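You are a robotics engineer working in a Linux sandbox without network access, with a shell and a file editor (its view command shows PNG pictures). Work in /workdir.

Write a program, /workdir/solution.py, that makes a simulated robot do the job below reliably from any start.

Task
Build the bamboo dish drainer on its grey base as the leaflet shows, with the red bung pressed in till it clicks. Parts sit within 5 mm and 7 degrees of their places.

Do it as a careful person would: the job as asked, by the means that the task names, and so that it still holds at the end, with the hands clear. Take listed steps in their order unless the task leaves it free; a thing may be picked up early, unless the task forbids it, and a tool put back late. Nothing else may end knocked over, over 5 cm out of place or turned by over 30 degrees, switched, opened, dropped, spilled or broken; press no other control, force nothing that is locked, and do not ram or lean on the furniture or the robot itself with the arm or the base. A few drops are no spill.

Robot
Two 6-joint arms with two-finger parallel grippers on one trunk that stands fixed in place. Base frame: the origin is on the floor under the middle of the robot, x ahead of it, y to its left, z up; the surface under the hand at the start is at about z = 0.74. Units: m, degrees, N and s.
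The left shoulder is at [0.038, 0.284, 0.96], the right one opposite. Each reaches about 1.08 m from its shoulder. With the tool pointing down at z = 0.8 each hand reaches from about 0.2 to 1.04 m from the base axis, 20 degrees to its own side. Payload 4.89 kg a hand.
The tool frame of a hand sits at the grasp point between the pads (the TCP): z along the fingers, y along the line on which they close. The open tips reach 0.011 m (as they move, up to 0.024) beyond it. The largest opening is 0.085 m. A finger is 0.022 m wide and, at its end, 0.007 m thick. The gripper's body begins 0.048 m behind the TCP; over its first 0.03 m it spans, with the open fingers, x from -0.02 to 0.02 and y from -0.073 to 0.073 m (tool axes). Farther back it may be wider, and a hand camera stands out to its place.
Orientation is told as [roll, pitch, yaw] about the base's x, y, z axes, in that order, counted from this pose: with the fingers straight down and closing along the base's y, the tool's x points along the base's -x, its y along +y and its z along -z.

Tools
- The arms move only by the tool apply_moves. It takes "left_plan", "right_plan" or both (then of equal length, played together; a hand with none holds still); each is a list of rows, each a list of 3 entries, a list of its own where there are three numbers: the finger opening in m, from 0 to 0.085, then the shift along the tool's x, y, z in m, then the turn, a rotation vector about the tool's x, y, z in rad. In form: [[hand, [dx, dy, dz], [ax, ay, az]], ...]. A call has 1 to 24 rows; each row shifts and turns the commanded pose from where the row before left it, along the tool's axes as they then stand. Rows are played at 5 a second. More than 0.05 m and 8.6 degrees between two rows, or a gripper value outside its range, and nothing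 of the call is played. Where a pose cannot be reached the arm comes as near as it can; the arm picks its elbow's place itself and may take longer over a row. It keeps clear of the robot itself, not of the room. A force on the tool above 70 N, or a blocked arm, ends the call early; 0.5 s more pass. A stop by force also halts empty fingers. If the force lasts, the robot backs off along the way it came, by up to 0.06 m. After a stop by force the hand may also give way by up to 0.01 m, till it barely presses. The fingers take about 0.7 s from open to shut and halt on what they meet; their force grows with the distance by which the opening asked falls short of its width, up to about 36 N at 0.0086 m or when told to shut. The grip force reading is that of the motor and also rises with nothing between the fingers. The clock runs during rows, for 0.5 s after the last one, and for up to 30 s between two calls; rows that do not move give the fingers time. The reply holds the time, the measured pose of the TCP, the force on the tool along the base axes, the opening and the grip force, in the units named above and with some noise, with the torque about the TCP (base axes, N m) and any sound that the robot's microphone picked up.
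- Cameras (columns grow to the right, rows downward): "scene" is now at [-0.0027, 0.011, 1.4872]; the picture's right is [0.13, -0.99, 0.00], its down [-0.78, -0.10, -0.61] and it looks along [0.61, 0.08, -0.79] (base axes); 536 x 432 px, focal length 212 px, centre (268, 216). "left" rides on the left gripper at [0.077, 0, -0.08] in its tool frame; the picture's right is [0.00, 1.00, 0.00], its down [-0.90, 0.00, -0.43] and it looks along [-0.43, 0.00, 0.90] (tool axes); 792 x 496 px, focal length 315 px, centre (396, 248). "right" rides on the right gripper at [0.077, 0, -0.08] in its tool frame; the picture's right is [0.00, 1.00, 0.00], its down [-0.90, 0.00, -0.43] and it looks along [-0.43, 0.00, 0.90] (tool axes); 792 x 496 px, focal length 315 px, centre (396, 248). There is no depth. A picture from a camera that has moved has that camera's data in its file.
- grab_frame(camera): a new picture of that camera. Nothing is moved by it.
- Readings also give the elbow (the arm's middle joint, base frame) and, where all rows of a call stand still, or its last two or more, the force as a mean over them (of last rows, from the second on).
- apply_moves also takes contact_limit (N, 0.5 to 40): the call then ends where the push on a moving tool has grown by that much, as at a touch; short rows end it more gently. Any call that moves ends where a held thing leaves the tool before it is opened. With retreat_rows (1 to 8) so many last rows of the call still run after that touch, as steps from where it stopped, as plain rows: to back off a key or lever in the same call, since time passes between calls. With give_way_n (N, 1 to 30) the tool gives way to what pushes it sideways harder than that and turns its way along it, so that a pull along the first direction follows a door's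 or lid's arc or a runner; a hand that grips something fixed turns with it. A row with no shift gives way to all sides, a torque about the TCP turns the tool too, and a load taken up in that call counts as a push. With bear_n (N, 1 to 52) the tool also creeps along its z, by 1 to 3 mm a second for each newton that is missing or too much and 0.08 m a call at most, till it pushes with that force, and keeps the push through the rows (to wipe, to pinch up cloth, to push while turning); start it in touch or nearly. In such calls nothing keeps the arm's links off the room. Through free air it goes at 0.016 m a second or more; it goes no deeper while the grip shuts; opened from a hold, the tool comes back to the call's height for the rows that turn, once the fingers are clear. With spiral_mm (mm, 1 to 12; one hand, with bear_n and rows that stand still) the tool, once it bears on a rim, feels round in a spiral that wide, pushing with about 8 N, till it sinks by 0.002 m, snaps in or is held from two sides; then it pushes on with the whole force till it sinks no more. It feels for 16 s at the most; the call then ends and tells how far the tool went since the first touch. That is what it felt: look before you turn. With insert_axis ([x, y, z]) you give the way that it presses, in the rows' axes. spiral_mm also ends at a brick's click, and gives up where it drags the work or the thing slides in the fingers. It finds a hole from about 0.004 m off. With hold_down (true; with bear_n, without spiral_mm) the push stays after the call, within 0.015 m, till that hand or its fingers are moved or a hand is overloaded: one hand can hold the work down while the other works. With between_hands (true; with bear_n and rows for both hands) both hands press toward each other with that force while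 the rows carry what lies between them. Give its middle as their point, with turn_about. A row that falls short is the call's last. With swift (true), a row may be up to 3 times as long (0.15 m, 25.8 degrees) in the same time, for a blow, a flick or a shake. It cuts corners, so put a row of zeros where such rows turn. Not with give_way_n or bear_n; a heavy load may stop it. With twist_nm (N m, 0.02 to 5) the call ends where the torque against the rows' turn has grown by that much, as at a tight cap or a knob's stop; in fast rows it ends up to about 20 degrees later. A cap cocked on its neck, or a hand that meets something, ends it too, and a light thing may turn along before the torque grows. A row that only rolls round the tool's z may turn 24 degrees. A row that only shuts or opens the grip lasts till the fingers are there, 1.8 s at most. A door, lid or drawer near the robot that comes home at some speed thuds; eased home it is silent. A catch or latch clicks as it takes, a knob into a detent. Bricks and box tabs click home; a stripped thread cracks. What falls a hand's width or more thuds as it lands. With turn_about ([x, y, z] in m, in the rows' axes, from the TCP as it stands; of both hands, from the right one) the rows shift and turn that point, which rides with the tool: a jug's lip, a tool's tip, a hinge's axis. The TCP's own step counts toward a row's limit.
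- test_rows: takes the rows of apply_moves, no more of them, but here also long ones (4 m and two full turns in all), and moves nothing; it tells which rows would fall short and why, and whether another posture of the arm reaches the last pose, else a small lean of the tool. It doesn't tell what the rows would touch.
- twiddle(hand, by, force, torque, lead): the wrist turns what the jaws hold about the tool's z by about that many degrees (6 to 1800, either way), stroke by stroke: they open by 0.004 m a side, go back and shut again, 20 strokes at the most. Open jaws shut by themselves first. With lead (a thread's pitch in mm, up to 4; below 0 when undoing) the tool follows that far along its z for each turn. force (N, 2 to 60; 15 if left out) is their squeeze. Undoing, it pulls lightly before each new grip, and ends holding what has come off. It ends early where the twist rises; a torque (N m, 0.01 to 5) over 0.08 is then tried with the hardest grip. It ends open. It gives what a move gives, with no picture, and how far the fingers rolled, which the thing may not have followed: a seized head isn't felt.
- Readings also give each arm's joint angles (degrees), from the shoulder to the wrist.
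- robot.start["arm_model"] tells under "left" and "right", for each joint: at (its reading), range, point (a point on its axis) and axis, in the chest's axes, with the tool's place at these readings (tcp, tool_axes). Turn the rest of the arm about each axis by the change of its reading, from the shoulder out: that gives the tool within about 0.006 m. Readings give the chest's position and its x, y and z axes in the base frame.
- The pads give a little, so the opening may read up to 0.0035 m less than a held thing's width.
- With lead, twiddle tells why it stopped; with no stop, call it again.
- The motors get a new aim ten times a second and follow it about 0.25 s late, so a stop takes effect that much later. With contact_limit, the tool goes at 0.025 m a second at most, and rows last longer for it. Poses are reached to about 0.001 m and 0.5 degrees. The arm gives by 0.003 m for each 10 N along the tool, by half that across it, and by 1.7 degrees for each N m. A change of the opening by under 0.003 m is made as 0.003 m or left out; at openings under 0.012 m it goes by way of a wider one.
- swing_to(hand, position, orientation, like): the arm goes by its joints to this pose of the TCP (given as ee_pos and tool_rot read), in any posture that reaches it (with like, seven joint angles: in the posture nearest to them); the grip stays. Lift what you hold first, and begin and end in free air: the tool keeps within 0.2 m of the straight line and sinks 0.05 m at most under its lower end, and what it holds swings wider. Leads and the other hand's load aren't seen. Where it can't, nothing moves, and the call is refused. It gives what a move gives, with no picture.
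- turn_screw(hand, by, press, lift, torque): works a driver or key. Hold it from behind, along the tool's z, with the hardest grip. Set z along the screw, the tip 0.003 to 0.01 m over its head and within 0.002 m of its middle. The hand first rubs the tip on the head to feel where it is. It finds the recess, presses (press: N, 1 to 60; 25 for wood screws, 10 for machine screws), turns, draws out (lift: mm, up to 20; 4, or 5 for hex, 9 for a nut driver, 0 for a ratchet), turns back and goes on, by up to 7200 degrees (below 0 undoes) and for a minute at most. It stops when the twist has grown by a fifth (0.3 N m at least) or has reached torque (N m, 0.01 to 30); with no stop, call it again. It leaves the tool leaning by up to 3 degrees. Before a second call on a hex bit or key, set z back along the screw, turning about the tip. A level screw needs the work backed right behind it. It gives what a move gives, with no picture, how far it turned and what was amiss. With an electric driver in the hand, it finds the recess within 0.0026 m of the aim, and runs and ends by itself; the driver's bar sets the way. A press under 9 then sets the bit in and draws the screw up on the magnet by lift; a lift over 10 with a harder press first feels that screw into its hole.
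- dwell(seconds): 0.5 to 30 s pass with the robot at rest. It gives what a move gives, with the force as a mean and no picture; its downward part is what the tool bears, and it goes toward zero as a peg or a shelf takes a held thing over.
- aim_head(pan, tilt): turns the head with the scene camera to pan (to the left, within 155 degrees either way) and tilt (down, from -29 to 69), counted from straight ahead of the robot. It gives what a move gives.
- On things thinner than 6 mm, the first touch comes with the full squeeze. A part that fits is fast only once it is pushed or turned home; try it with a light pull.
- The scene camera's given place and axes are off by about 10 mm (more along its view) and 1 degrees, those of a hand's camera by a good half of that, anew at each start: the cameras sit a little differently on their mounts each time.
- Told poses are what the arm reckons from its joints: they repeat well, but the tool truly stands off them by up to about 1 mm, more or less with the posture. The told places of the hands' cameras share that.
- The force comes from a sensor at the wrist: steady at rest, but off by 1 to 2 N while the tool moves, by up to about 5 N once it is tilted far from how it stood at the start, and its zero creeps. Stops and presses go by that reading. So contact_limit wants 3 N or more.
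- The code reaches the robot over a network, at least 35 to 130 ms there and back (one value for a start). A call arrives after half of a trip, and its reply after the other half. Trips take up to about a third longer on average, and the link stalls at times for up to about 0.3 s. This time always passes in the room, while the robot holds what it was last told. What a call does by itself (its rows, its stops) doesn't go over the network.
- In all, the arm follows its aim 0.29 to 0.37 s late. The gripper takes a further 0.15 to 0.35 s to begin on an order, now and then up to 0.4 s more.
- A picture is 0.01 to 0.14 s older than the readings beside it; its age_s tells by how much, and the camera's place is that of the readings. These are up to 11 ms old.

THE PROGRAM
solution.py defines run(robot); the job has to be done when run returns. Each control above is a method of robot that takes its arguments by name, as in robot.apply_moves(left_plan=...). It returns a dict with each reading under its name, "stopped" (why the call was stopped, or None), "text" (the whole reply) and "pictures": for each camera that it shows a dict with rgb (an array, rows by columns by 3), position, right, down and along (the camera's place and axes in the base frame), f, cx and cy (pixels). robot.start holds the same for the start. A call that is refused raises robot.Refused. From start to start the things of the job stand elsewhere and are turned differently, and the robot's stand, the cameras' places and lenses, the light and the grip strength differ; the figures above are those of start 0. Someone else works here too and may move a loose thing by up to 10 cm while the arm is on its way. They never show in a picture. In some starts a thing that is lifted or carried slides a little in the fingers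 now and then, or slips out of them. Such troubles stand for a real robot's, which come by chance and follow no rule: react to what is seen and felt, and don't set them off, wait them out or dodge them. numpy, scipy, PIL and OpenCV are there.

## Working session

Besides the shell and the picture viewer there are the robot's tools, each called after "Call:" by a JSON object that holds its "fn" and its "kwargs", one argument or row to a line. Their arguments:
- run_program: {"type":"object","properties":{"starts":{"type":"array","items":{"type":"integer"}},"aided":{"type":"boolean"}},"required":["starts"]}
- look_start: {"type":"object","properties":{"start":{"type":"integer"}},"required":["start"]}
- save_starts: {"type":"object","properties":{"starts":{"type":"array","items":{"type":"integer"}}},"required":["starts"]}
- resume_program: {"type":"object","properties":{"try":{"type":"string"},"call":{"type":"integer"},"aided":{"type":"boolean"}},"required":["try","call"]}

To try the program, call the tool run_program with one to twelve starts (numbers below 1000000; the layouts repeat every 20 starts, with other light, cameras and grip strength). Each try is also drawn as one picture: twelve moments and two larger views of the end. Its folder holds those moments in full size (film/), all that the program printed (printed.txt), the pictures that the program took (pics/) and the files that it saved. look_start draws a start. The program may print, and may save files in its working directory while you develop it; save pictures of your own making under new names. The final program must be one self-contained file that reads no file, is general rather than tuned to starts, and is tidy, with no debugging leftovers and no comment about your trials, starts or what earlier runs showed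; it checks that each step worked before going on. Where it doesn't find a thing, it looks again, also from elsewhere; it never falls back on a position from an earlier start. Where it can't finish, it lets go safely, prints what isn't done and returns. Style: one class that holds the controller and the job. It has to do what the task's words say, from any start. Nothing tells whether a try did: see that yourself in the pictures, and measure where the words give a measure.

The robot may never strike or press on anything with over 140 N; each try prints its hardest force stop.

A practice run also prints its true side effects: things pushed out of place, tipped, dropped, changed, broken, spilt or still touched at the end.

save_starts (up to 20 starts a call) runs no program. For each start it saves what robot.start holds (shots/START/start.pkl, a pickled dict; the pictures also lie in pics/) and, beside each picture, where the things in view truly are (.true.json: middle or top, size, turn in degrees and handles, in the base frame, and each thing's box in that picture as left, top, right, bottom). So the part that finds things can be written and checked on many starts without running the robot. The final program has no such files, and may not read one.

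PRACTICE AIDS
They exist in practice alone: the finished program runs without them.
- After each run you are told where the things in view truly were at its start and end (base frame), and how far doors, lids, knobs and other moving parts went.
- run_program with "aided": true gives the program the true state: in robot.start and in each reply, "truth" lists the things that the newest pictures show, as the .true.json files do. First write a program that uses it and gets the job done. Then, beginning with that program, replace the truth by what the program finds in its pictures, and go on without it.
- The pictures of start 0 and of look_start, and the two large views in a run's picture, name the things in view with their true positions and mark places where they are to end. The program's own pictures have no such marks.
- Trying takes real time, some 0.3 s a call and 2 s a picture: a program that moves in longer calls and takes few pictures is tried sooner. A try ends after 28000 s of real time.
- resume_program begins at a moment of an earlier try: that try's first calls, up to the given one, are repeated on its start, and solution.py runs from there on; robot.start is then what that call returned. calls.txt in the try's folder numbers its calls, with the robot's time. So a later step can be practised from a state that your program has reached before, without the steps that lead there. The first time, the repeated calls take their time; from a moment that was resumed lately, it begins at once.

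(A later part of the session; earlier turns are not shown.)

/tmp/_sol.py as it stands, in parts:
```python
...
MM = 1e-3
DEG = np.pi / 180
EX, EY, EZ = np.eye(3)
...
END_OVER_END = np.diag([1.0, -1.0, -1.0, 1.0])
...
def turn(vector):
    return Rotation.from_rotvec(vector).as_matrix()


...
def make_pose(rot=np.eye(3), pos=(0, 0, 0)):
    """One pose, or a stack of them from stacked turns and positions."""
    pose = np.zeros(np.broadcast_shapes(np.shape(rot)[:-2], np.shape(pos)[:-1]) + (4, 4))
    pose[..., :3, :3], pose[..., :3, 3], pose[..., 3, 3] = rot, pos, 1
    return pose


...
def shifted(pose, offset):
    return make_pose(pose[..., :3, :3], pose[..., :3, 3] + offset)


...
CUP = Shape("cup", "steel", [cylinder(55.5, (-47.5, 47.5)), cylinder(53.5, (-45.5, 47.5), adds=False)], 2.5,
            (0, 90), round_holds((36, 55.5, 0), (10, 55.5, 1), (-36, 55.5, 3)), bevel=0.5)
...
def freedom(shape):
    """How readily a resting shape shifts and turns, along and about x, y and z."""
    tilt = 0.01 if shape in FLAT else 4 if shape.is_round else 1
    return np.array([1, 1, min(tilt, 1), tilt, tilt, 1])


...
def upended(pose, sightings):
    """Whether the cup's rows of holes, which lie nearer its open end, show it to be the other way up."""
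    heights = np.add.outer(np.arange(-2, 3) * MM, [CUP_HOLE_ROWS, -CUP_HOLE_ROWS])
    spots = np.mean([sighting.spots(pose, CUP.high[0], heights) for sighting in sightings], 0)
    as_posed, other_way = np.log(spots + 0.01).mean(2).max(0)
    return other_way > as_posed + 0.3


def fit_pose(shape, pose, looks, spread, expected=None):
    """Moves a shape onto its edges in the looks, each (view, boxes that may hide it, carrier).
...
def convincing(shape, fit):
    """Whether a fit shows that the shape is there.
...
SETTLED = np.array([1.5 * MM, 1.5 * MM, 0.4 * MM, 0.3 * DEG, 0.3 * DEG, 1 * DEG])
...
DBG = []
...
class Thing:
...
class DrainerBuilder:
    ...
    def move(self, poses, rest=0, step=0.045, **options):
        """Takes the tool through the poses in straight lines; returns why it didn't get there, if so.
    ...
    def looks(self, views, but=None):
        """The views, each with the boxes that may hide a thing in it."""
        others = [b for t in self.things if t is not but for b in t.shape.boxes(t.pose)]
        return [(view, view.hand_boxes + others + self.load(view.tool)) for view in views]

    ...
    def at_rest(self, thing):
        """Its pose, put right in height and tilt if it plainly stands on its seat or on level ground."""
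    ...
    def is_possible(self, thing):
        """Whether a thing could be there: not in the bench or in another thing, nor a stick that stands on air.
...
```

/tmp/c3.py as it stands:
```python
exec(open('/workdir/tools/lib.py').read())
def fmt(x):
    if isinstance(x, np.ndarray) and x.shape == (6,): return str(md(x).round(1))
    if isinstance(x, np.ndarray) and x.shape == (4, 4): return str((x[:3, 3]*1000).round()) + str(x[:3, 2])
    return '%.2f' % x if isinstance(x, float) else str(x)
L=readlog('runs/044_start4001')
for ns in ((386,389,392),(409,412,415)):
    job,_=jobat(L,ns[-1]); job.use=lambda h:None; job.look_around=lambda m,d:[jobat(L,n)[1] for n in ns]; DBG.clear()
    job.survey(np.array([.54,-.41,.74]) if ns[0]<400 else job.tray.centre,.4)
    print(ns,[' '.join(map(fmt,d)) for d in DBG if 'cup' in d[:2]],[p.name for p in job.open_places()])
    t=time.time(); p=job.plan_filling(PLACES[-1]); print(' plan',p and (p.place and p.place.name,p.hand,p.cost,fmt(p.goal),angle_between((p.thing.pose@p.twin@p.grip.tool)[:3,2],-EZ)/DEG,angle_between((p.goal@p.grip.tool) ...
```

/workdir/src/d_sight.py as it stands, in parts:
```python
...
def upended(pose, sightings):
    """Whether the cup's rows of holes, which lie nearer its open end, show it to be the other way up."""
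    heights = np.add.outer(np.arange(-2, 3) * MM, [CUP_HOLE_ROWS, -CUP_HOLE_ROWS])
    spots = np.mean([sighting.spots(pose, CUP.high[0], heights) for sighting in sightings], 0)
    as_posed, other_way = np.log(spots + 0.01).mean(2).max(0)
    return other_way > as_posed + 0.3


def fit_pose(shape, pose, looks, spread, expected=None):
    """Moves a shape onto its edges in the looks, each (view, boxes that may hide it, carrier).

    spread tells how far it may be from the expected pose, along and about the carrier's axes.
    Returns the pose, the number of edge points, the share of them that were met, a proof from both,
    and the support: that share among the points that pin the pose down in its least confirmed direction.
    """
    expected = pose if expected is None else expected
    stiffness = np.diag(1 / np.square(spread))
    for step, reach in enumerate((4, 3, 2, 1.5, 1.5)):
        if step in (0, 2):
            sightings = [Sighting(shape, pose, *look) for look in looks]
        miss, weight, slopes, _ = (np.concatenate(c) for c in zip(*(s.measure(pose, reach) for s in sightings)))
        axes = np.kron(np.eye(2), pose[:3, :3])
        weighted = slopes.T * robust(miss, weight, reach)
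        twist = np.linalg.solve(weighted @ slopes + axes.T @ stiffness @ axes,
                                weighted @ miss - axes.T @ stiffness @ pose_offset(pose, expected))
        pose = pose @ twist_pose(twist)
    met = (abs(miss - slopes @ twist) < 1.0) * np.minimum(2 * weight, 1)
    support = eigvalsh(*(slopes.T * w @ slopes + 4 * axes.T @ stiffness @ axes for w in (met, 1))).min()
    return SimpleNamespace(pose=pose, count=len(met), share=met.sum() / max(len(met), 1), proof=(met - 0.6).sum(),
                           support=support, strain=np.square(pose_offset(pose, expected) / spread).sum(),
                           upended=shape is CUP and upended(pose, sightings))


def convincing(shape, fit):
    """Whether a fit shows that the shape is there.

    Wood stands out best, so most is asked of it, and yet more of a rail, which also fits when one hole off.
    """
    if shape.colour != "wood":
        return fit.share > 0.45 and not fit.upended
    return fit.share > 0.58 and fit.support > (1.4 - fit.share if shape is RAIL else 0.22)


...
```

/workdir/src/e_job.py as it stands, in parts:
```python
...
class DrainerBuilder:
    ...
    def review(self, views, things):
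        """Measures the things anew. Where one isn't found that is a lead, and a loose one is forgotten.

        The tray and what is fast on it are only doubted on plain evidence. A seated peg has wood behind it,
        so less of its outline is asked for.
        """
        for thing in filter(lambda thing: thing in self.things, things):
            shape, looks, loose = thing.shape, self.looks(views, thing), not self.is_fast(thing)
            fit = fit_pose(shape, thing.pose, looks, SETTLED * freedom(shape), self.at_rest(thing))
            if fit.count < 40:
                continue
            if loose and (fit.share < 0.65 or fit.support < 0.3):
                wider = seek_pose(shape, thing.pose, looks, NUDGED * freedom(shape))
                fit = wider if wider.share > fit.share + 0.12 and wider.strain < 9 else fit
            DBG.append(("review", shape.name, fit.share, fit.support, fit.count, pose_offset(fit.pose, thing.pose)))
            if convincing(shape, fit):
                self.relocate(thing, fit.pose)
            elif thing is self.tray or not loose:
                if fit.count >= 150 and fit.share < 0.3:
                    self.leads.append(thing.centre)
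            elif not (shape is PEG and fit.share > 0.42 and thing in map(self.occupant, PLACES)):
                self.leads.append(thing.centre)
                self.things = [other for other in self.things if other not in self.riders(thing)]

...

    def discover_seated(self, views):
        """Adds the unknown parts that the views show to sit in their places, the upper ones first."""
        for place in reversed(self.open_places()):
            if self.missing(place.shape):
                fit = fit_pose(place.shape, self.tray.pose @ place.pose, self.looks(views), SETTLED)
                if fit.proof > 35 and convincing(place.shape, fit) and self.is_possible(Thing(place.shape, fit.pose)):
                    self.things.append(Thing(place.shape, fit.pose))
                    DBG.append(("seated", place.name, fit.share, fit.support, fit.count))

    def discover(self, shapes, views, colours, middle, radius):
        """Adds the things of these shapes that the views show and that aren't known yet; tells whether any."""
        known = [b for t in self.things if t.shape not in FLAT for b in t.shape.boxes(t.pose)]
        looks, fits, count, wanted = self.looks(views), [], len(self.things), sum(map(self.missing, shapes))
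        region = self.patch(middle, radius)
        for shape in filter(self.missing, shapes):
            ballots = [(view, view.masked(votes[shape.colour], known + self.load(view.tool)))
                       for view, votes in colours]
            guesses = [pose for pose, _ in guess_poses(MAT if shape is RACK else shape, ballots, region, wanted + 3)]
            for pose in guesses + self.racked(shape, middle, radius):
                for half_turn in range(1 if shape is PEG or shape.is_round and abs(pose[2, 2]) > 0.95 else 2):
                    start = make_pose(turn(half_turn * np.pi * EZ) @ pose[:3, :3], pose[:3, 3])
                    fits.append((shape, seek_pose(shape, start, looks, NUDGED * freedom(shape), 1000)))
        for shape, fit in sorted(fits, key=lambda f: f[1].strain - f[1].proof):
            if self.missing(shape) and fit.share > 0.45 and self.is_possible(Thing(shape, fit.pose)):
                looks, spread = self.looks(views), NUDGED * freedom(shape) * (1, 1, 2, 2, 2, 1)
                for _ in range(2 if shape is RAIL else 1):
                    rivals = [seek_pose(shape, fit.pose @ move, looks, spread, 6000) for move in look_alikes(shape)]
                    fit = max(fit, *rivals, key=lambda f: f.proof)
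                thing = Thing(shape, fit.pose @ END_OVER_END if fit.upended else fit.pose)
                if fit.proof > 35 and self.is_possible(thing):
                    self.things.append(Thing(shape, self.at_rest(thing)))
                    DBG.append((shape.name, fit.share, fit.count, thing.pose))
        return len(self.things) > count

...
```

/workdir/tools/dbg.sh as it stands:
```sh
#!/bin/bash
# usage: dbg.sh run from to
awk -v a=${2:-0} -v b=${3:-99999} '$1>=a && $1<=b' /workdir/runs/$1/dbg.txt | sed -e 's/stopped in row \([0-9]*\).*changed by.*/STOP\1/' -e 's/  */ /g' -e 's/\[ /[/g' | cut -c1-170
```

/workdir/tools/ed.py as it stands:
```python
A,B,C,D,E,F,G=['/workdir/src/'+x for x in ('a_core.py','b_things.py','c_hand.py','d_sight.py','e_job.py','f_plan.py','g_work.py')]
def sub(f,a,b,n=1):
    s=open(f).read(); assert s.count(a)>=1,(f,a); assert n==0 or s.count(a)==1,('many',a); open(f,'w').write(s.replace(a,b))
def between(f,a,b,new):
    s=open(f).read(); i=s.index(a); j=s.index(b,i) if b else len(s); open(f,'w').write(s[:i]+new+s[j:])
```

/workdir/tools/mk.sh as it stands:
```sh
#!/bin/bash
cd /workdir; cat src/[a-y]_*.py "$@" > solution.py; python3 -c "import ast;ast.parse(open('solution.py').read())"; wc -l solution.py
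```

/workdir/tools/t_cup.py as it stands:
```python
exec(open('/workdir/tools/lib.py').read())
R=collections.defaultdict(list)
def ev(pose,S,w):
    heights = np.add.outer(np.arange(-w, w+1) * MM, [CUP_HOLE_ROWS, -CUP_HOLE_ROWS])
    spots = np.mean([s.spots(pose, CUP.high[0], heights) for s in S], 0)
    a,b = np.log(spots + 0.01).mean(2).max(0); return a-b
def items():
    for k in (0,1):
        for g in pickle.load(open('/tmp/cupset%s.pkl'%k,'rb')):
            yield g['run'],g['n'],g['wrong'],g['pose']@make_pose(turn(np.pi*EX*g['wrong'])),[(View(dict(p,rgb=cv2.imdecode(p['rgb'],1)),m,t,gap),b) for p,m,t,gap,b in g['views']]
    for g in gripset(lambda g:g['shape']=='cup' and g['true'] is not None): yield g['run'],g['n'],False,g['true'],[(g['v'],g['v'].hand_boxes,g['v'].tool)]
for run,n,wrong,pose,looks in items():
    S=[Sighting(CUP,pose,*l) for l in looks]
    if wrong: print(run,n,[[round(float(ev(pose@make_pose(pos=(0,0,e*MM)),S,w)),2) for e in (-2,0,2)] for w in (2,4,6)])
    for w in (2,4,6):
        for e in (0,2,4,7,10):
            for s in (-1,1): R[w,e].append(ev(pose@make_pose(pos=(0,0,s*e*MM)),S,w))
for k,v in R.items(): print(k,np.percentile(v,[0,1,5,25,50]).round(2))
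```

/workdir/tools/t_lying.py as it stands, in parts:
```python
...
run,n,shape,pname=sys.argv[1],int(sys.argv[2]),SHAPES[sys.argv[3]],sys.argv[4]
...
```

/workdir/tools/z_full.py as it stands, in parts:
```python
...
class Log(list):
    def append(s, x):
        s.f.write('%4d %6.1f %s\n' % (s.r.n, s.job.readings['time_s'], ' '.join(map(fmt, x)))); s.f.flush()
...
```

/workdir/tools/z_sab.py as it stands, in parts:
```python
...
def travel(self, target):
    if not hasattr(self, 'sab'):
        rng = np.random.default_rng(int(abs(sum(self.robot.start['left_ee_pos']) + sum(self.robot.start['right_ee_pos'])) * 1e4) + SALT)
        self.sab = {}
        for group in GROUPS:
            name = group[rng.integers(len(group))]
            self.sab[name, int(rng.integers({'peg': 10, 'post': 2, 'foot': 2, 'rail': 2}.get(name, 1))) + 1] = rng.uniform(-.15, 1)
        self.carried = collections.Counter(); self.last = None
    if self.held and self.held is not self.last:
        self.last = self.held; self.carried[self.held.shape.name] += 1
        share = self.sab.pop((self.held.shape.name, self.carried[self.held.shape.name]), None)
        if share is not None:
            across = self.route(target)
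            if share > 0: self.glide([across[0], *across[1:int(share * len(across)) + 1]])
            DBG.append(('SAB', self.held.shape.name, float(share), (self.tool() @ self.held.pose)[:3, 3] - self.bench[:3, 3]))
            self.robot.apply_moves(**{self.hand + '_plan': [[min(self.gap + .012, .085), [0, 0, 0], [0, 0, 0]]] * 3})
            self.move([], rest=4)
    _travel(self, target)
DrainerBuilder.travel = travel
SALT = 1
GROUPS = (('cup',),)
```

```bash
cd /workdir && export OMP_NUM_THREADS=1 && cat > /tmp/e4.py <<'EOF'
exec(open('tools/ed.py').read())
sub(D, "np.arange(-2, 3) * MM, [CUP", "np.arange(-3, 4) * MM, [CUP")
sub(D, " and not fit.upended\n", "\n")
sub(D, '''and the support: that share among the points that pin the pose down in its least confirmed direction.
''', '''and the support: that share among the points that pin the pose down in its least confirmed direction.
    The cup's edges are much the same either way up, so it is also told whether that is upended.
''')
sub(E, '''            if convincing(shape, fit):
                self.relocate''', '''            if convincing(shape, fit) and not fit.upended:
                self.relocate''')
sub(E, '''                thing = Thing(shape, fit.pose @ END_OVER_END if fit.upended else fit.pose)
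                if fit.proof > 35 and self.is_possible(thing):
                    self.things.append(Thing(shape, self.at_rest(thing)))
                    DBG.append((shape.name, fit.share, fit.count, thing.pose))
''', '''                self.admit(shape, fit)
''')
sub(E, '''                if fit.proof > 35 and convincing(place.shape, fit) and self.is_possible(Thing(place.shape, fit.pose)):
                    self.things.append(Thing(place.shape, fit.pose))
                    DBG.append(("seated", place.name, fit.share, fit.support, fit.count))
''', '''                if convincing(place.shape, fit):
                    self.admit(place.shape, fit)
''')
sub(E, '''    def discover_seated(self, views):
''', '''    def admit(self, shape, fit):
        """Adds a newly found thing to the known ones, if it has shown well enough and could be there."""
        thing = Thing(shape, fit.pose @ END_OVER_END if fit.upended else fit.pose)
        if fit.proof > 35 and self.is_possible(thing):
            self.things.append(Thing(shape, self.at_rest(thing)))
            DBG.append((shape.name, fit.share, fit.count, thing.pose))

    def discover_seated(self, views):
''')
EOF
python3 /tmp/e4.py; sed -i 's/for w in (2,4,6)/for w in (3,)/g; s/for e in (0,2,4,7,10)/for e in (0,1,2,3)/' tools/t_cup.py; python3 tools/t_cup.py & python3 /tmp/c3.py; wait; (python3 tools/t_lying.py 044_start4001 415 cup cup 0 > /tmp/g0.txt 2>&1 & python3 tools/t_lying.py 044_start4018 313 cup cup 1 > /tmp/g1.txt 2>&1; wait); cat /tmp/g0.txt /tmp/g1.txt | cut -c1-150
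```

```text
044s4001 392 [[0.49, 1.78, 2.6]]
044s4001 395 [[0.59, 3.38, 1.62]]
044s4001 406 [[0.42, 3.13, 2.48]]
044s4001 415 [[0.26, 0.43, 1.58]]
(3, 0) [-0.    0.07  0.11  0.32  0.61]
(3, 1) [-0.    0.06  0.11  0.36  0.66]
(3, 2) [-0.    0.02  0.1   0.35  0.66]
(3, 3) [-0.61 -0.3  -0.12  0.21  0.62]
(386, 389, 392) ['cup 0.76 520 [ 541. -411.  775.][-0.19 -0.98 -0.02]'] ['cup']
 plan ('cup', 'right', np.float64(5.306762551047154), '[ 710. -173.  793.][ 0. -0.  1.]', np.float64(46.050397554978574), np.float64(44.96104561086191)) 4s
(409, 412, 415) ['review cup 0.68 0.44 353 [ 0.7 -0.1  0.2  0.   0.6  0. ]'] ['cup']
at [-160.66  153.11   27.75] [-0.59 -0.81  0.  ]
     set   left  c6.3 gc0.0 open [70, 70] | lean 45 roll  -82 | lean 45 roll   32 4.3s 
at [-45.53 350.41  35.75] [ 0.92 -0.39  0.  ]
     set   left  c6.2 gc0.0 open [70, 70] | lean 45 roll  -13 | lean 45 roll   32 0.4s 
at [-166.57  115.73   27.75] [ 0.9  -0.43  0.  ]
     set   right c7.7 gc1.0 open [70, 70] | lean 33 roll  -42 | lean 60 roll   16 0.8s 
at [-60.24 408.96  35.75] [-1.   -0.01  0.  ]
     set   right c6.4 gc0.0 open [70, 70] | lean 45 roll  133 | lean 45 roll    5 0.2s 
at [ 55.52 381.34  35.75] [-0.11  0.99  0.  ]
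     STAGE left  c7.0 gc0.0 open [70, 70] | lean 15 roll   88 | lean  0 roll  -54 4.1s (array([-165.7 ,    5.03,   27.75]), array([-0., -1.,  0.]))
     set   left  c5.2 gc0.0 open [70, 70] | lean 45 roll  -34 | lean 45 roll   32 0.3s 
at [-68.68 286.12  35.75] [-0.69 -0.72  0.  ]
     set   left  c6.8 gc0.0 open [70, 70] | lean 45 roll -117 | lean 45 roll   32 0.3s 
at [-10.83 313.43  35.75] [0.61 0.79 0.  ]
     set   left  c7.8 gc0.0 open [70, 70] | lean 33 roll   47 | lean 60 roll   26 0.2s 
at [-70.96 368.76  35.75] [0.96 0.27 0.  ]
     set   left  c7.1 gc0.7 open [70, 70] | lean 47 roll   19 | lean 45 roll   32 0.2s 
at [-196.47 -122.02   27.75] [0.88 0.48 0.  ]
     set   right c6.7 gc0.0 open [70, 70] | lean 33 roll   -3 | lean 60 roll   -7 0.5s 
at [-180.67 -107.82   27.75] [-0.91  0.42  0.  ]
     set   right c6.0 gc0.0 open [70, 70] | lean 45 roll  126 | lean 45 roll   -9 0.2s 
at [-111.49 -305.38   36.55] [ 0.99 -0.17  0.  ]
     set   right c5.2 gc0.0 open [70, 70] | lean 45 roll   -2 | lean 45 roll   20 4.0s 
at [-187.32   25.79   27.75] [-0.97  0.25  0.  ]
     set   right c6.2 gc0.0 open [70, 70] | lean 45 roll  131 | lean 45 roll   20 0.3s 
at [-180.01  127.25   27.75] [ 0.61 -0.79  0.  ]
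     set   right c5.8 gc0.0 open [70, 70] | lean 30 roll  -71 | lean 60 roll   16 0.3s 
at [ 30.47 302.    35.75] [-0.2   0.98  0.  ]
     set   left  c12.0 gc2.0 open [70, 70] | lean 41 roll   93 | lean 60 roll   24 0.3s 
at [-192.11  156.17   27.75] [ 0.88 -0.47  0.  ]
     set   right c5.8 gc0.0 open [70, 70] | lean 30 roll  -51 | lean 60 roll   16 0.3s 
at [-147.39 -112.32   27.75] [-0.41  0.91  0.  ]
     set   right c5.3 gc0.0 open [70, 70] | lean 45 roll   76 | lean 45 roll   20 0.3s 
at [-166.07  119.9    27.75] [-0.74  0.68  0.  ]
     set   right c5.3 gc0.0 open [70, 70] | lean 45 roll   85 | lean 45 roll   20 0.3s 
at [-12.22 305.72  35.75] [-0.14 -0.99  0.  ]
     set   left  c6.3 gc0.0 open [70, 70] | lean 45 roll  -73 | lean 45 roll   46 1.1s 
at [-139.93  -96.71   27.75] [0.11 0.99 0.  ]
     set   right c5.8 gc0.0 open [70, 70] | lean 45 roll   43 | lean 45 roll   20 0.4s 
at [ -6.09 275.43  35.75] [-0.68 -0.74  0.  ]
     set   left  c6.9 gc0.0 open [70, 70] | lean 45 roll -119 | lean 45 roll   46 0.3s Traceback (most recent call last):
  File "/tmp/c3.py", line 11, in <module>
    t=time.time(); p=job.plan_filling(PLACES[-1]); print(' plan',p and (p.place and p.place.name,p.hand,p.cost,fmt(p.goal),angle_between((p.thing.pose@p.twin@p.grip.tool)[:3,2],-EZ)/DEG,angle_between((p.goal@p.grip.tool)[:3,2],-EZ)/DEG),'%.0fs'%(time.time()-t))
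                     ~~~~~~~~~~~~~~~~^^^^^^^^^^^^
  File "/tmp/_sol.py", line 1574, in plan_filling
    shape, loose = place.shape, self.candidates(place.shape)
                                ~~~~~~~~~~~~~~~^^^^^^^^^^^^^
  File "/tmp/_sol.py", line 1556, in candidates
    raise Mishap(f"no {shape.name} is to be found")
Mishap: no cup is to be found
```

```bash
cd /workdir && export OMP_NUM_THREADS=1 && cat > /tmp/e5.py <<'EOF'
exec(open('tools/ed.py').read())
between(E, "    def admit(", "    def discover_seated", '''    def admit(self, shape, fit, views):
        """Adds a newly found thing to the known ones, if it has shown well enough and could be there."""
        if fit.upended:
            fit = fit_pose(shape, fit.pose @ END_OVER_END, self.looks(views), SETTLED * freedom(shape))
        thing = Thing(shape, fit.pose)
        if fit.proof > 35 and self.is_possible(thing):
            self.things.append(Thing(shape, self.at_rest(thing)))
            DBG.append((shape.name, fit.share, fit.count, thing.pose))

''')
sub(E, "self.admit(shape, fit)", "self.admit(shape, fit, views)")
sub(E, "self.admit(place.shape, fit)", "self.admit(place.shape, fit, views)")
EOF
python3 /tmp/e5.py; python3 /tmp/c3.py 2>&1 | tail -5 | cut -c1-250
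```

```text
(386, 389, 392) ['cup 0.76 514 [ 541. -411.  775.][-0.19 -0.98  0.  ]'] ['cup']
 plan ('cup', 'right', np.float64(5.170767316786829), '[ 710. -173.  793.][ 0. -0.  1.]', np.float64(44.85412522918701), np.float64(44.96104561086191)) 4s
(409, 412, 415) ['review cup 0.68 0.44 353 [ 0.7 -0.1  0.2  0.   0.6  0. ]', 'cup 0.80 273 [ 710. -172.  793.][-0. -0. -1.]'] ['cup']
 plan (None, 'right', np.float64(11.557593628726774), '[514. -37. 777.][ 0.    0.98 -0.21]', np.float64(44.999999999985235), np.float64(33.00000000000001)) 4s
```

```bash
cd /workdir && tools/dbg.sh 044_start4001 126 166 | cut -c1-170 | head -40; python3 - <<'EOF'
s=open('/workdir/tools/z_sab.py').read()
s=s.replace("""            DBG.append(('SAB'""","""            if self.held.shape is CUP and share < .6: self.move([shifted(self.aim, .01 * EZ) @ make_pose(turn(np.sign(hash(share) % 2 - .5) * 35 * DEG * EY))], rest=2, contact_limit=8)
            DBG.append(('SAB'""")
s=s.replace("GROUPS = (('cup',),)","GROUPS = (('bung', 'foot', 'rail'), ('peg', 'post'), ('cup',))").replace("SALT = 1","SALT = 2")
open('/workdir/tools/z_sab.py','w').write(s)
EOF
tools/mk.sh tools/z_dev.py tools/z_sab.py tools/z_full.py
```

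```text
 126 272.6 err [0.36 -0.05 32. 0.31 0.02 -0.06]
 126 272.6 TROUBLE the foot has left the fingers
 136 286.1 review base 0.93 0.89 3293 [0.58 -0.07 -0. 0. 0. -0.04]
 136 286.1 review mat 0.84 0.77 498 [0.15 -0.87 -0. -0. 0. 0.01]
 136 286.1 review foot 0.97 0.92 759 [-0.3 -0.09 -0.76 0.04 0.15 -0.02]
 136 286.1 foot 0.68 766 [666.94 168.86 750.71][-0. 0.95 0.3 ]
 136 286.1 plan foot 1 left c1.3 w18 open [32, 32] at [628.87 215.13 759.05] | lean 0 roll 7 | lean 0 roll 17
 139 295.2 review foot 0.96 0.81 263 [0.52 -0.44 0. 0.01 0.01 -0.01]
 145 303.7 grip foot 0.93 0.81 209 [-0.08 0.02 0.47 -0.08 -0.15 -0.02]
 145 303.7 review base 0.70 0.60 400 [-0.03 -0.52 -0. 0. 0. -0.1 ]
 145 303.7 aim [0. 0. 0.]
 146 309.2 press 7 [-0.26 0.02 -1.18 -0.01 0.07 0.2 ] [-0.8, 0.7, 0.0] STOP15
 149 312.3 review foot 0.98 0.94 253 [-0.63 -0.14 -0.44 -0.01 0.2 0.19]
 149 312.3 plan STAGE foot left c9.2 w63 open [77, 77] at [666.94 168.86 750.71] | lean 42 roll 83 | lean 30 roll 38
 152 325.3 review foot 0.57 0.45 187 [0.46 -0.44 0.38 0.01 0.02 -0.07]
 152 325.3 TROUBLE the foot is no longer where it was
 163 342.7 review mat 0.83 0.71 556 [0.11 0.29 -0. -0. 0. -0.02]
 163 342.7 review rail 0.99 0.92 1163 [0.1 0.25 -0.85 0.34 0.15 -0.02]
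 163 342.7 review foot 0.95 0.86 701 [-0.11 0.85 -0.4 0.08 -0.29 -0.02]
 163 342.7 foot 0.76 805 [667.04 169.25 750.41][-0. 0.99 0.16]
 163 342.7 plan STAGE foot left c11.8 w63 open [77, 77] at [667.04 169.25 750.41] | lean 51 roll 77 | lean 30 roll 38
 166 359.5 review foot 0.60 0.33 170 [0.28 -1.32 0.36 -0.03 0.02 -0. ]
1928 solution.py
```

Call:
{"fn": "run_program", "kwargs": {
  "starts": [4020,4022,4023,4025,4026,4028,4029,4030]
}}

```text
start 4020: the program ran to its end; ended at 900 s after 437 calls; force stops 0; side effects: none; picture: runs/045_start4020/film.png
truly, at the start (base frame, m): notched drainer foot middle [0.58, 0.417, 0.76], turned -90.0 degrees; drilled drainer rail middle [0.6, 0.521, 0.761], turned 0.0 degrees; notched drainer foot middle [0.58, 0.365, 0.76], turned -90.0 degrees; drilled drainer rail middle [0.6, 0.469, 0.761], turned 0.0 degrees; plate peg middle [0.705, -0.202, 0.799], turned -90.0 degrees; plate peg middle [0.705, -0.252, 0.799], turned -90.0 degrees; plate peg middle [0.657, -0.152, 0.799], turned -90.0 degrees; plate peg middle [0.657, -0.202, 0.799], turned -90.0 degrees; plate peg middle [0.657, -0.252, 0.799], turned -90.0 degrees; tall glass post middle [0.705, -0.152, 0.823], turned -90.0 degrees; plate peg middle [0.657, -0.302, 0.799], turned -90.0 degrees; plate peg middle [0.609, -0.152, 0.799], turned -90.0 degrees; plate peg middle [0.609, -0.202, 0.799], turned -90.0 degrees; plate peg middle [0.609, -0.252, 0.799], turned -90.0 degrees; plate peg middle [0.609, -0.302, 0.799], turned -90.0 degrees; tall glass post middle [0.705, -0.302, 0.823], turned -90.0 degrees
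truly, at the end (base frame, m): notched drainer foot middle [0.63, 0.038, 0.758], turned -90.0 degrees; drilled drainer rail middle [0.589, 0.143, 0.763], turned -90.0 degrees; notched drainer foot middle [0.631, 0.248, 0.758], turned -90.0 degrees; drilled drainer rail middle [0.673, 0.143, 0.763], turned -90.0 degrees; plate peg middle [0.589, 0.127, 0.81], turned -71.0 degrees; plate peg middle [0.589, 0.159, 0.81], turned -72.0 degrees; plate peg middle [0.589, 0.223, 0.81], turned -50.0 degrees; plate peg middle [0.673, 0.127, 0.81], turned -40.0 degrees; plate peg middle [0.673, 0.094, 0.81], turned -31.0 degrees; tall glass post middle [0.672, 0.063, 0.834], turned -70.0 degrees; plate peg middle [0.589, 0.191, 0.81], turned -29.0 degrees; plate peg middle [0.673, 0.222, 0.81], turned 8.0 degrees; plate peg middle [0.673, 0.191, 0.81], turned -20.0 degrees; plate peg middle [0.673, 0.158, 0.81], turned -51.0 degrees; plate peg middle [0.589, 0.094, 0.81], turned -73.0 degrees; tall glass post middle [0.589, 0.063, 0.834], turned -54.0 degrees
Trouble: the fingers have missed the bung
The bung has clicked home.
Trouble: the rail has left the fingers
Trouble: the peg has left the fingers
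Trouble: the cup has left the fingers
The drainer is built.
calls 437 t 900.0

start 4022: the program ran to its end; ended at 2614 s after 1460 calls; force stops 0; side effects: none; picture: runs/045_start4022/film.png
truly, at the start (base frame, m): notched drainer foot middle [0.53, 0.417, 0.76], turned -90.0 degrees; drilled drainer rail middle [0.55, 0.521, 0.761], turned 0.0 degrees; notched drainer foot middle [0.53, 0.365, 0.76], turned -90.0 degrees; drilled drainer rail middle [0.55, 0.469, 0.761], turned 0.0 degrees; plate peg middle [0.637, -0.207, 0.799], turned -91.0 degrees; plate peg middle [0.636, -0.257, 0.799], turned -91.0 degrees; plate peg middle [0.589, -0.157, 0.799], turned -91.0 degrees; plate peg middle [0.589, -0.207, 0.799], turned -91.0 degrees; plate peg middle [0.588, -0.257, 0.799], turned -91.0 degrees; tall glass post middle [0.637, -0.157, 0.823], turned -91.0 degrees; plate peg middle [0.588, -0.307, 0.799], turned -91.0 degrees; plate peg middle [0.541, -0.156, 0.799], turned -91.0 degrees; plate peg middle [0.541, -0.206, 0.799], turned -91.0 degrees; plate peg middle [0.54, -0.256, 0.799], turned -91.0 degrees; plate peg middle [0.54, -0.306, 0.799], turned -91.0 degrees; tall glass post middle [0.636, -0.307, 0.823], turned -91.0 degrees
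truly, at the end (base frame, m): notched drainer foot middle [0.581, 0.038, 0.758], turned -90.0 degrees; drilled drainer rail middle [0.622, 0.143, 0.763], turned -90.0 degrees; notched drainer foot middle [0.58, 0.248, 0.758], turned -90.0 degrees; drilled drainer rail middle [0.538, 0.143, 0.763], turned -90.0 degrees; plate peg middle [0.538, 0.094, 0.81], turned -78.0 degrees; plate peg middle [0.538, 0.127, 0.81], turned -66.0 degrees; plate peg middle [0.538, 0.158, 0.81], turned -54.0 degrees; plate peg middle [0.538, 0.191, 0.81], turned -40.0 degrees; plate peg middle [0.537, 0.222, 0.81], turned -52.0 degrees; tall glass post middle [0.623, 0.063, 0.834], turned -52.0 degrees; plate peg middle [0.623, 0.095, 0.81], turned -37.0 degrees; plate peg middle [0.622, 0.127, 0.81], turned -50.0 degrees; plate peg middle [0.622, 0.159, 0.81], turned -42.0 degrees; plate peg middle [0.622, 0.191, 0.81], turned -35.0 degrees; plate peg middle [0.622, 0.223, 0.81], turned -40.0 degrees; tall glass post middle [0.538, 0.062, 0.834], turned 160.0 degrees
The bung has clicked home.
Trouble: the foot has left the fingers
Trouble: the post has left the fingers
Trouble: the fingers have missed the post
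Trouble: the fingers have missed the post
Trouble: the fingers have missed the post
Trouble: the fingers have missed the post
Trouble: the fingers have missed the post
Trouble: the fingers have missed the post
Trouble: the fingers have missed the post
Trouble: the fingers have missed the post
Trouble: the fingers have missed the post
Trouble: the near post doesn't go in
Trouble: the near post doesn't go in
Trouble: the cup has left the fingers
Trouble: no cup is to be found
Trouble: no cup is to be found
Trouble: no cup is to be found
Trouble: no cup is to be found
Trouble: no cup is to be found
Trouble: no cup is to be found
Trouble: no cup is to be found
Trouble: no cup is to be found
Trouble: no cup is to be found
Trouble: no cup is to be found
Trouble: no cup is to be found
Trouble: no cup is to be found
Trouble: no cup is to be found
Trouble: no cup is to be found
Trouble: no cup is to be found
Not in place: cup.
calls 1460 t 2614.1

start 4023: the program ran to its end; ended at 681 s after 347 calls; force stops 0; side effects: none; picture: runs/045_start4023/film.png
truly, at the start (base frame, m): notched drainer foot middle [0.589, 0.507, 0.76], turned -89.0 degrees; drilled drainer rail middle [0.6, 0.471, 0.761], turned 0.0 degrees; notched drainer foot middle [0.58, 0.315, 0.76], turned -90.0 degrees; drilled drainer rail middle [0.6, 0.419, 0.761], turned 0.0 degrees; plate peg middle [0.677, -0.224, 0.799], turned -90.0 degrees; plate peg middle [0.677, -0.274, 0.799], turned -90.0 degrees; plate peg middle [0.629, -0.174, 0.799], turned -90.0 degrees; plate peg middle [0.629, -0.224, 0.799], turned -90.0 degrees; plate peg middle [0.629, -0.274, 0.799], turned -90.0 degrees; tall glass post middle [0.677, -0.174, 0.823], turned -90.0 degrees; plate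 peg middle [0.629, -0.324, 0.799], turned -90.0 degrees; plate peg middle [0.581, -0.174, 0.799], turned -90.0 degrees; plate peg middle [0.581, -0.224, 0.799], turned -90.0 degrees; plate peg middle [0.581, -0.274, 0.799], turned -90.0 degrees; plate peg middle [0.581, -0.324, 0.799], turned -90.0 degrees; tall glass post middle [0.677, -0.324, 0.823], turned -90.0 degrees
truly, at the end (base frame, m): notched drainer foot middle [0.631, -0.011, 0.758], turned -90.0 degrees; drilled drainer rail middle [0.673, 0.094, 0.763], turned -90.0 degrees; notched drainer foot middle [0.631, 0.199, 0.758], turned -90.0 degrees; drilled drainer rail middle [0.589, 0.094, 0.763], turned -90.0 degrees; plate peg middle [0.589, 0.078, 0.81], turned -70.0 degrees; plate peg middle [0.589, 0.046, 0.81], turned 13.0 degrees; plate peg middle [0.673, 0.046, 0.81], turned -45.0 degrees; plate peg middle [0.589, 0.174, 0.81], turned -58.0 degrees; plate peg middle [0.589, 0.11, 0.81], turned -30.0 degrees; tall glass post middle [0.672, 0.014, 0.834], turned -64.0 degrees; plate peg middle [0.589, 0.142, 0.81], turned -21.0 degrees; plate peg middle [0.673, 0.174, 0.81], turned -65.0 degrees; plate peg middle [0.673, 0.142, 0.81], turned -42.0 degrees; plate peg middle [0.673, 0.078, 0.81], turned -27.0 degrees; plate peg middle [0.673, 0.11, 0.81], turned -40.0 degrees; tall glass post middle [0.589, 0.014, 0.834], turned -32.0 degrees
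Trouble: the bung has left the fingers
The bung has clicked home.
Trouble: the post has left the fingers
Trouble: the cup has left the fingers
The drainer is built.
calls 347 t 680.6

start 4025: the program ran to its end; ended at 706 s after 368 calls; force stops 0; side effects: none; picture: runs/045_start4025/film.png
truly, at the start (base frame, m): notched drainer foot middle [0.58, 0.417, 0.76], turned -90.0 degrees; drilled drainer rail middle [0.6, 0.521, 0.761], turned 0.0 degrees; notched drainer foot middle [0.58, 0.365, 0.76], turned -90.0 degrees; drilled drainer rail middle [0.6, 0.469, 0.761], turned 0.0 degrees; plate peg middle [0.699, -0.183, 0.799], turned -81.0 degrees; plate peg middle [0.706, -0.232, 0.799], turned -81.0 degrees; plate peg middle [0.643, -0.141, 0.799], turned -81.0 degrees; plate peg middle [0.651, -0.19, 0.799], turned -81.0 degrees; plate peg middle [0.659, -0.24, 0.799], turned -81.0 degrees; tall glass post middle [0.691, -0.134, 0.823], turned -81.0 degrees; plate peg middle [0.666, -0.289, 0.799], turned -81.0 degrees; plate peg middle [0.596, -0.148, 0.799], turned -81.0 degrees; plate peg middle [0.604, -0.198, 0.799], turned -81.0 degrees; plate peg middle [0.611, -0.247, 0.799], turned -81.0 degrees; plate peg middle [0.619, -0.297, 0.799], turned -81.0 degrees; tall glass post middle [0.714, -0.282, 0.823], turned -81.0 degrees
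truly, at the end (base frame, m): notched drainer foot middle [0.631, 0.038, 0.758], turned -90.0 degrees; drilled drainer rail middle [0.588, 0.144, 0.763], turned -90.0 degrees; notched drainer foot middle [0.631, 0.248, 0.758], turned -90.0 degrees; drilled drainer rail middle [0.673, 0.143, 0.763], turned -90.0 degrees; plate peg middle [0.588, 0.128, 0.81], turned 7.0 degrees; plate peg middle [0.588, 0.095, 0.81], turned 12.0 degrees; plate peg middle [0.672, 0.095, 0.81], turned -39.0 degrees; plate peg middle [0.589, 0.224, 0.81], turned -47.0 degrees; plate peg middle [0.588, 0.192, 0.81], turned -6.0 degrees; tall glass post middle [0.672, 0.063, 0.834], turned -70.0 degrees; plate peg middle [0.588, 0.16, 0.81], turned -24.0 degrees; plate peg middle [0.673, 0.223, 0.81], turned -62.0 degrees; plate peg middle [0.673, 0.191, 0.81], turned -31.0 degrees; plate peg middle [0.673, 0.158, 0.81], turned -33.0 degrees; plate peg middle [0.672, 0.127, 0.81], turned -16.0 degrees; tall glass post middle [0.588, 0.064, 0.834], turned 19.0 degrees
The bung has clicked home.
Trouble: the rail has left the fingers
Trouble: the rail has left the fingers
Trouble: the post has left the fingers
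Trouble: the cup has left the fingers
The drainer is built.
calls 368 t 706.0

start 4026: the program ran to its end; ended at 1150 s after 628 calls; force stops 0; side effects: none; picture: runs/045_start4026/film.png
truly, at the start (base frame, m): notched drainer foot middle [0.678, 0.32, 0.76], turned -93.0 degrees; drilled drainer rail middle [0.703, 0.423, 0.761], turned -3.0 degrees; notched drainer foot middle [0.693, 0.259, 0.76], turned -107.0 degrees; drilled drainer rail middle [0.701, 0.371, 0.761], turned -3.0 degrees; plate peg middle [0.802, -0.292, 0.799], turned -93.0 degrees; plate peg middle [0.8, -0.342, 0.799], turned -93.0 degrees; plate peg middle [0.757, -0.24, 0.799], turned -93.0 degrees; plate peg middle [0.754, -0.29, 0.799], turned -93.0 degrees; plate peg middle [0.752, -0.34, 0.799], turned -93.0 degrees; tall glass post middle [0.805, -0.242, 0.823], turned -93.0 degrees; plate peg middle [0.749, -0.389, 0.799], turned -93.0 degrees; plate peg middle [0.709, -0.237, 0.799], turned -93.0 degrees; plate peg middle [0.706, -0.287, 0.799], turned -93.0 degrees; plate peg middle [0.704, -0.337, 0.799], turned -93.0 degrees; plate peg middle [0.701, -0.387, 0.799], turned -93.0 degrees; tall glass post middle [0.797, -0.392, 0.823], turned -93.0 degrees
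truly, at the end (base frame, m): notched drainer foot middle [0.73, 0.149, 0.758], turned -90.0 degrees; drilled drainer rail middle [0.688, 0.044, 0.763], turned -90.0 degrees; notched drainer foot middle [0.731, -0.061, 0.758], turned -90.0 degrees; drilled drainer rail middle [0.773, 0.044, 0.763], turned -90.0 degrees; plate peg middle [0.688, -0.004, 0.81], turned -80.0 degrees; plate peg middle [0.688, 0.028, 0.81], turned 12.0 degrees; plate peg middle [0.688, 0.06, 0.81], turned -43.0 degrees; plate peg middle [0.688, 0.092, 0.81], turned -38.0 degrees; plate peg middle [0.688, 0.124, 0.81], turned -52.0 degrees; tall glass post middle [0.553, 0.013, 0.814], turned -6.0 degrees; plate peg middle [0.773, -0.004, 0.81], turned -30.0 degrees; plate peg middle [0.773, 0.028, 0.81], turned -16.0 degrees; plate peg middle [0.773, 0.06, 0.81], turned -18.0 degrees; plate peg middle [0.773, 0.092, 0.81], turned -35.0 degrees; plate peg middle [0.773, 0.124, 0.81], turned -48.0 degrees; tall glass post middle [0.773, -0.036, 0.834], turned -65.0 degrees
Trouble: the bung has left the fingers
The bung has clicked home.
Trouble: the post has left the fingers
Trouble: the fingers have missed the post
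Trouble: the fingers have missed the post
Trouble: the fingers have missed the post
Trouble: the fingers have missed the post
Trouble: the fingers have missed the post
Trouble: the fingers have missed the post
Trouble: the near post doesn't go in
Trouble: the near post doesn't go in
Trouble: the near post doesn't go in
Trouble: the fingers have missed the post
Trouble: the post is no longer where it was
Trouble: the post is no longer where it was
Trouble: the fingers have missed the post
Not in place: near post, cup.
calls 628 t 1149.8

start 4028: the program ran to its end; ended at 679 s after 358 calls; force stops 0; side effects: none; picture: runs/045_start4028/film.png
truly, at the start (base frame, m): notched drainer foot middle [0.481, 0.486, 0.752], turned 100.0 degrees; drilled drainer rail middle [0.5, 0.421, 0.761], turned 0.0 degrees; notched drainer foot middle [0.471, 0.274, 0.76], turned -124.0 degrees; drilled drainer rail middle [0.5, 0.369, 0.761], turned 0.0 degrees; plate peg middle [0.595, -0.28, 0.799], turned -83.0 degrees; plate peg middle [0.601, -0.33, 0.799], turned -83.0 degrees; plate peg middle [0.542, -0.236, 0.799], turned -83.0 degrees; plate peg middle [0.548, -0.286, 0.799], turned -83.0 degrees; plate peg middle [0.554, -0.336, 0.799], turned -83.0 degrees; tall glass post middle [0.59, -0.231, 0.823], turned -83.0 degrees; plate peg middle [0.559, -0.385, 0.799], turned -83.0 degrees; plate peg middle [0.494, -0.242, 0.799], turned -83.0 degrees; plate peg middle [0.5, -0.291, 0.799], turned -83.0 degrees; plate peg middle [0.506, -0.341, 0.799], turned -83.0 degrees; plate peg middle [0.512, -0.391, 0.799], turned -83.0 degrees; tall glass post middle [0.607, -0.38, 0.823], turned -83.0 degrees
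truly, at the end (base frame, m): notched drainer foot middle [0.531, -0.061, 0.758], turned 90.0 degrees; drilled drainer rail middle [0.573, 0.044, 0.763], turned -90.0 degrees; notched drainer foot middle [0.531, 0.149, 0.758], turned -90.0 degrees; drilled drainer rail middle [0.489, 0.044, 0.763], turned -90.0 degrees; plate peg middle [0.49, 0.028, 0.81], turned 14.0 degrees; plate peg middle [0.49, -0.004, 0.81], turned -4.0 degrees; plate peg middle [0.573, -0.004, 0.81], turned -8.0 degrees; plate peg middle [0.489, 0.124, 0.81], turned -34.0 degrees; plate peg middle [0.49, 0.092, 0.81], turned -21.0 degrees; tall glass post middle [0.573, -0.036, 0.834], turned -64.0 degrees; plate peg middle [0.49, 0.06, 0.81], turned -18.0 degrees; plate peg middle [0.573, 0.124, 0.81], turned -67.0 degrees; plate peg middle [0.573, 0.092, 0.81], turned -19.0 degrees; plate peg middle [0.573, 0.06, 0.81], turned -20.0 degrees; plate peg middle [0.573, 0.028, 0.81], turned -18.0 degrees; tall glass post middle [0.49, -0.036, 0.834], turned -39.0 degrees
The bung has clicked home.
Trouble: the foot is no longer where it was
Trouble: the foot has left the fingers
Trouble: the peg has left the fingers
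Trouble: the cup has left the fingers
The drainer is built.
calls 358 t 678.9

start 4029: the program ran to its end; ended at 872 s after 465 calls; force stops 0; side effects: none; picture: runs/045_start4029/film.png
truly, at the start (base frame, m): notched drainer foot middle [0.48, 0.317, 0.76], turned -90.0 degrees; drilled drainer rail middle [0.5, 0.421, 0.761], turned 0.0 degrees; notched drainer foot middle [0.48, 0.265, 0.76], turned -90.0 degrees; drilled drainer rail middle [0.5, 0.369, 0.761], turned 0.0 degrees; plate peg middle [0.607, -0.306, 0.799], turned -85.0 degrees; plate peg middle [0.612, -0.356, 0.799], turned -85.0 degrees; plate peg middle [0.555, -0.261, 0.799], turned -85.0 degrees; plate peg middle [0.559, -0.31, 0.799], turned -85.0 degrees; plate peg middle [0.564, -0.36, 0.799], turned -85.0 degrees; tall glass post middle [0.603, -0.257, 0.823], turned -85.0 degrees; plate peg middle [0.568, -0.41, 0.799], turned -85.0 degrees; plate peg middle [0.507, -0.265, 0.799], turned -85.0 degrees; plate peg middle [0.512, -0.314, 0.799], turned -85.0 degrees; plate peg middle [0.516, -0.364, 0.799], turned -85.0 degrees; plate peg middle [0.52, -0.414, 0.799], turned -85.0 degrees; tall glass post middle [0.616, -0.406, 0.823], turned -85.0 degrees
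truly, at the end (base frame, m): notched drainer foot middle [0.531, 0.148, 0.758], turned -90.0 degrees; drilled drainer rail middle [0.489, 0.044, 0.763], turned 90.0 degrees; notched drainer foot middle [0.53, -0.062, 0.758], turned -90.0 degrees; drilled drainer rail middle [0.572, 0.043, 0.763], turned 90.0 degrees; plate peg middle [0.489, 0.028, 0.81], turned 18.0 degrees; plate peg middle [0.489, -0.005, 0.81], turned 7.0 degrees; plate peg middle [0.572, -0.005, 0.81], turned 145.0 degrees; plate peg middle [0.489, 0.124, 0.81], turned -151.0 degrees; plate peg middle [0.489, 0.092, 0.81], turned -22.0 degrees; tall glass post middle [0.572, -0.037, 0.834], turned -53.0 degrees; plate peg middle [0.489, 0.06, 0.81], turned -6.0 degrees; plate peg middle [0.572, 0.123, 0.81], turned -65.0 degrees; plate peg middle [0.572, 0.091, 0.81], turned -17.0 degrees; plate peg middle [0.572, 0.059, 0.81], turned -11.0 degrees; plate peg middle [0.572, 0.027, 0.81], turned -11.0 degrees; tall glass post middle [0.489, -0.037, 0.834], turned -45.0 degrees
The bung has clicked home.
Trouble: the rail has left the fingers
Trouble: the peg has left the fingers
Trouble: the peg has slid in the fingers
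Trouble: the cup has left the fingers
The drainer is built.
calls 465 t 872.2

start 4030: the program ran to its end; ended at 665 s after 353 calls; force stops 0; side effects: none; picture: runs/045_start4030/film.png
truly, at the start (base frame, m): notched drainer foot middle [0.53, 0.367, 0.76], turned -90.0 degrees; drilled drainer rail middle [0.55, 0.471, 0.761], turned 0.0 degrees; notched drainer foot middle [0.518, 0.3, 0.76], turned -80.0 degrees; drilled drainer rail middle [0.55, 0.419, 0.761], turned 0.0 degrees; plate peg middle [0.62, -0.243, 0.799], turned -88.0 degrees; plate peg middle [0.622, -0.293, 0.799], turned -88.0 degrees; plate peg middle [0.57, -0.195, 0.799], turned -88.0 degrees; plate peg middle [0.572, -0.245, 0.799], turned -88.0 degrees; plate peg middle [0.574, -0.295, 0.799], turned -88.0 degrees; tall glass post middle [0.618, -0.193, 0.823], turned -88.0 degrees; plate peg middle [0.575, -0.345, 0.799], turned -88.0 degrees; plate peg middle [0.522, -0.197, 0.799], turned -88.0 degrees; plate peg middle [0.524, -0.247, 0.799], turned -88.0 degrees; plate peg middle [0.526, -0.297, 0.799], turned -88.0 degrees; plate peg middle [0.527, -0.347, 0.799], turned -88.0 degrees; tall glass post middle [0.623, -0.343, 0.823], turned -88.0 degrees
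truly, at the end (base frame, m): notched drainer foot middle [0.581, -0.012, 0.758], turned -90.0 degrees; drilled drainer rail middle [0.623, 0.093, 0.763], turned -90.0 degrees; notched drainer foot middle [0.581, 0.198, 0.758], turned -90.0 degrees; drilled drainer rail middle [0.539, 0.093, 0.763], turned -90.0 degrees; plate peg middle [0.539, 0.077, 0.81], turned -58.0 degrees; plate peg middle [0.538, 0.045, 0.81], turned 6.0 degrees; plate peg middle [0.622, 0.045, 0.81], turned -33.0 degrees; plate peg middle [0.539, 0.173, 0.81], turned -49.0 degrees; plate peg middle [0.539, 0.141, 0.81], turned -23.0 degrees; tall glass post middle [0.622, 0.013, 0.834], turned -61.0 degrees; plate peg middle [0.539, 0.109, 0.81], turned -18.0 degrees; plate peg middle [0.623, 0.173, 0.81], turned -68.0 degrees; plate peg middle [0.623, 0.141, 0.81], turned -43.0 degrees; plate peg middle [0.622, 0.109, 0.81], turned -20.0 degrees; plate peg middle [0.623, 0.077, 0.81], turned -18.0 degrees; tall glass post middle [0.539, 0.013, 0.834], turned -51.0 degrees
Trouble: the bung has left the fingers
The bung has clicked home.
Trouble: the rail has left the fingers
Trouble: the peg has left the fingers
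Trouble: the cup has left the fingers
The drainer is built.
calls 353 t 664.7
```

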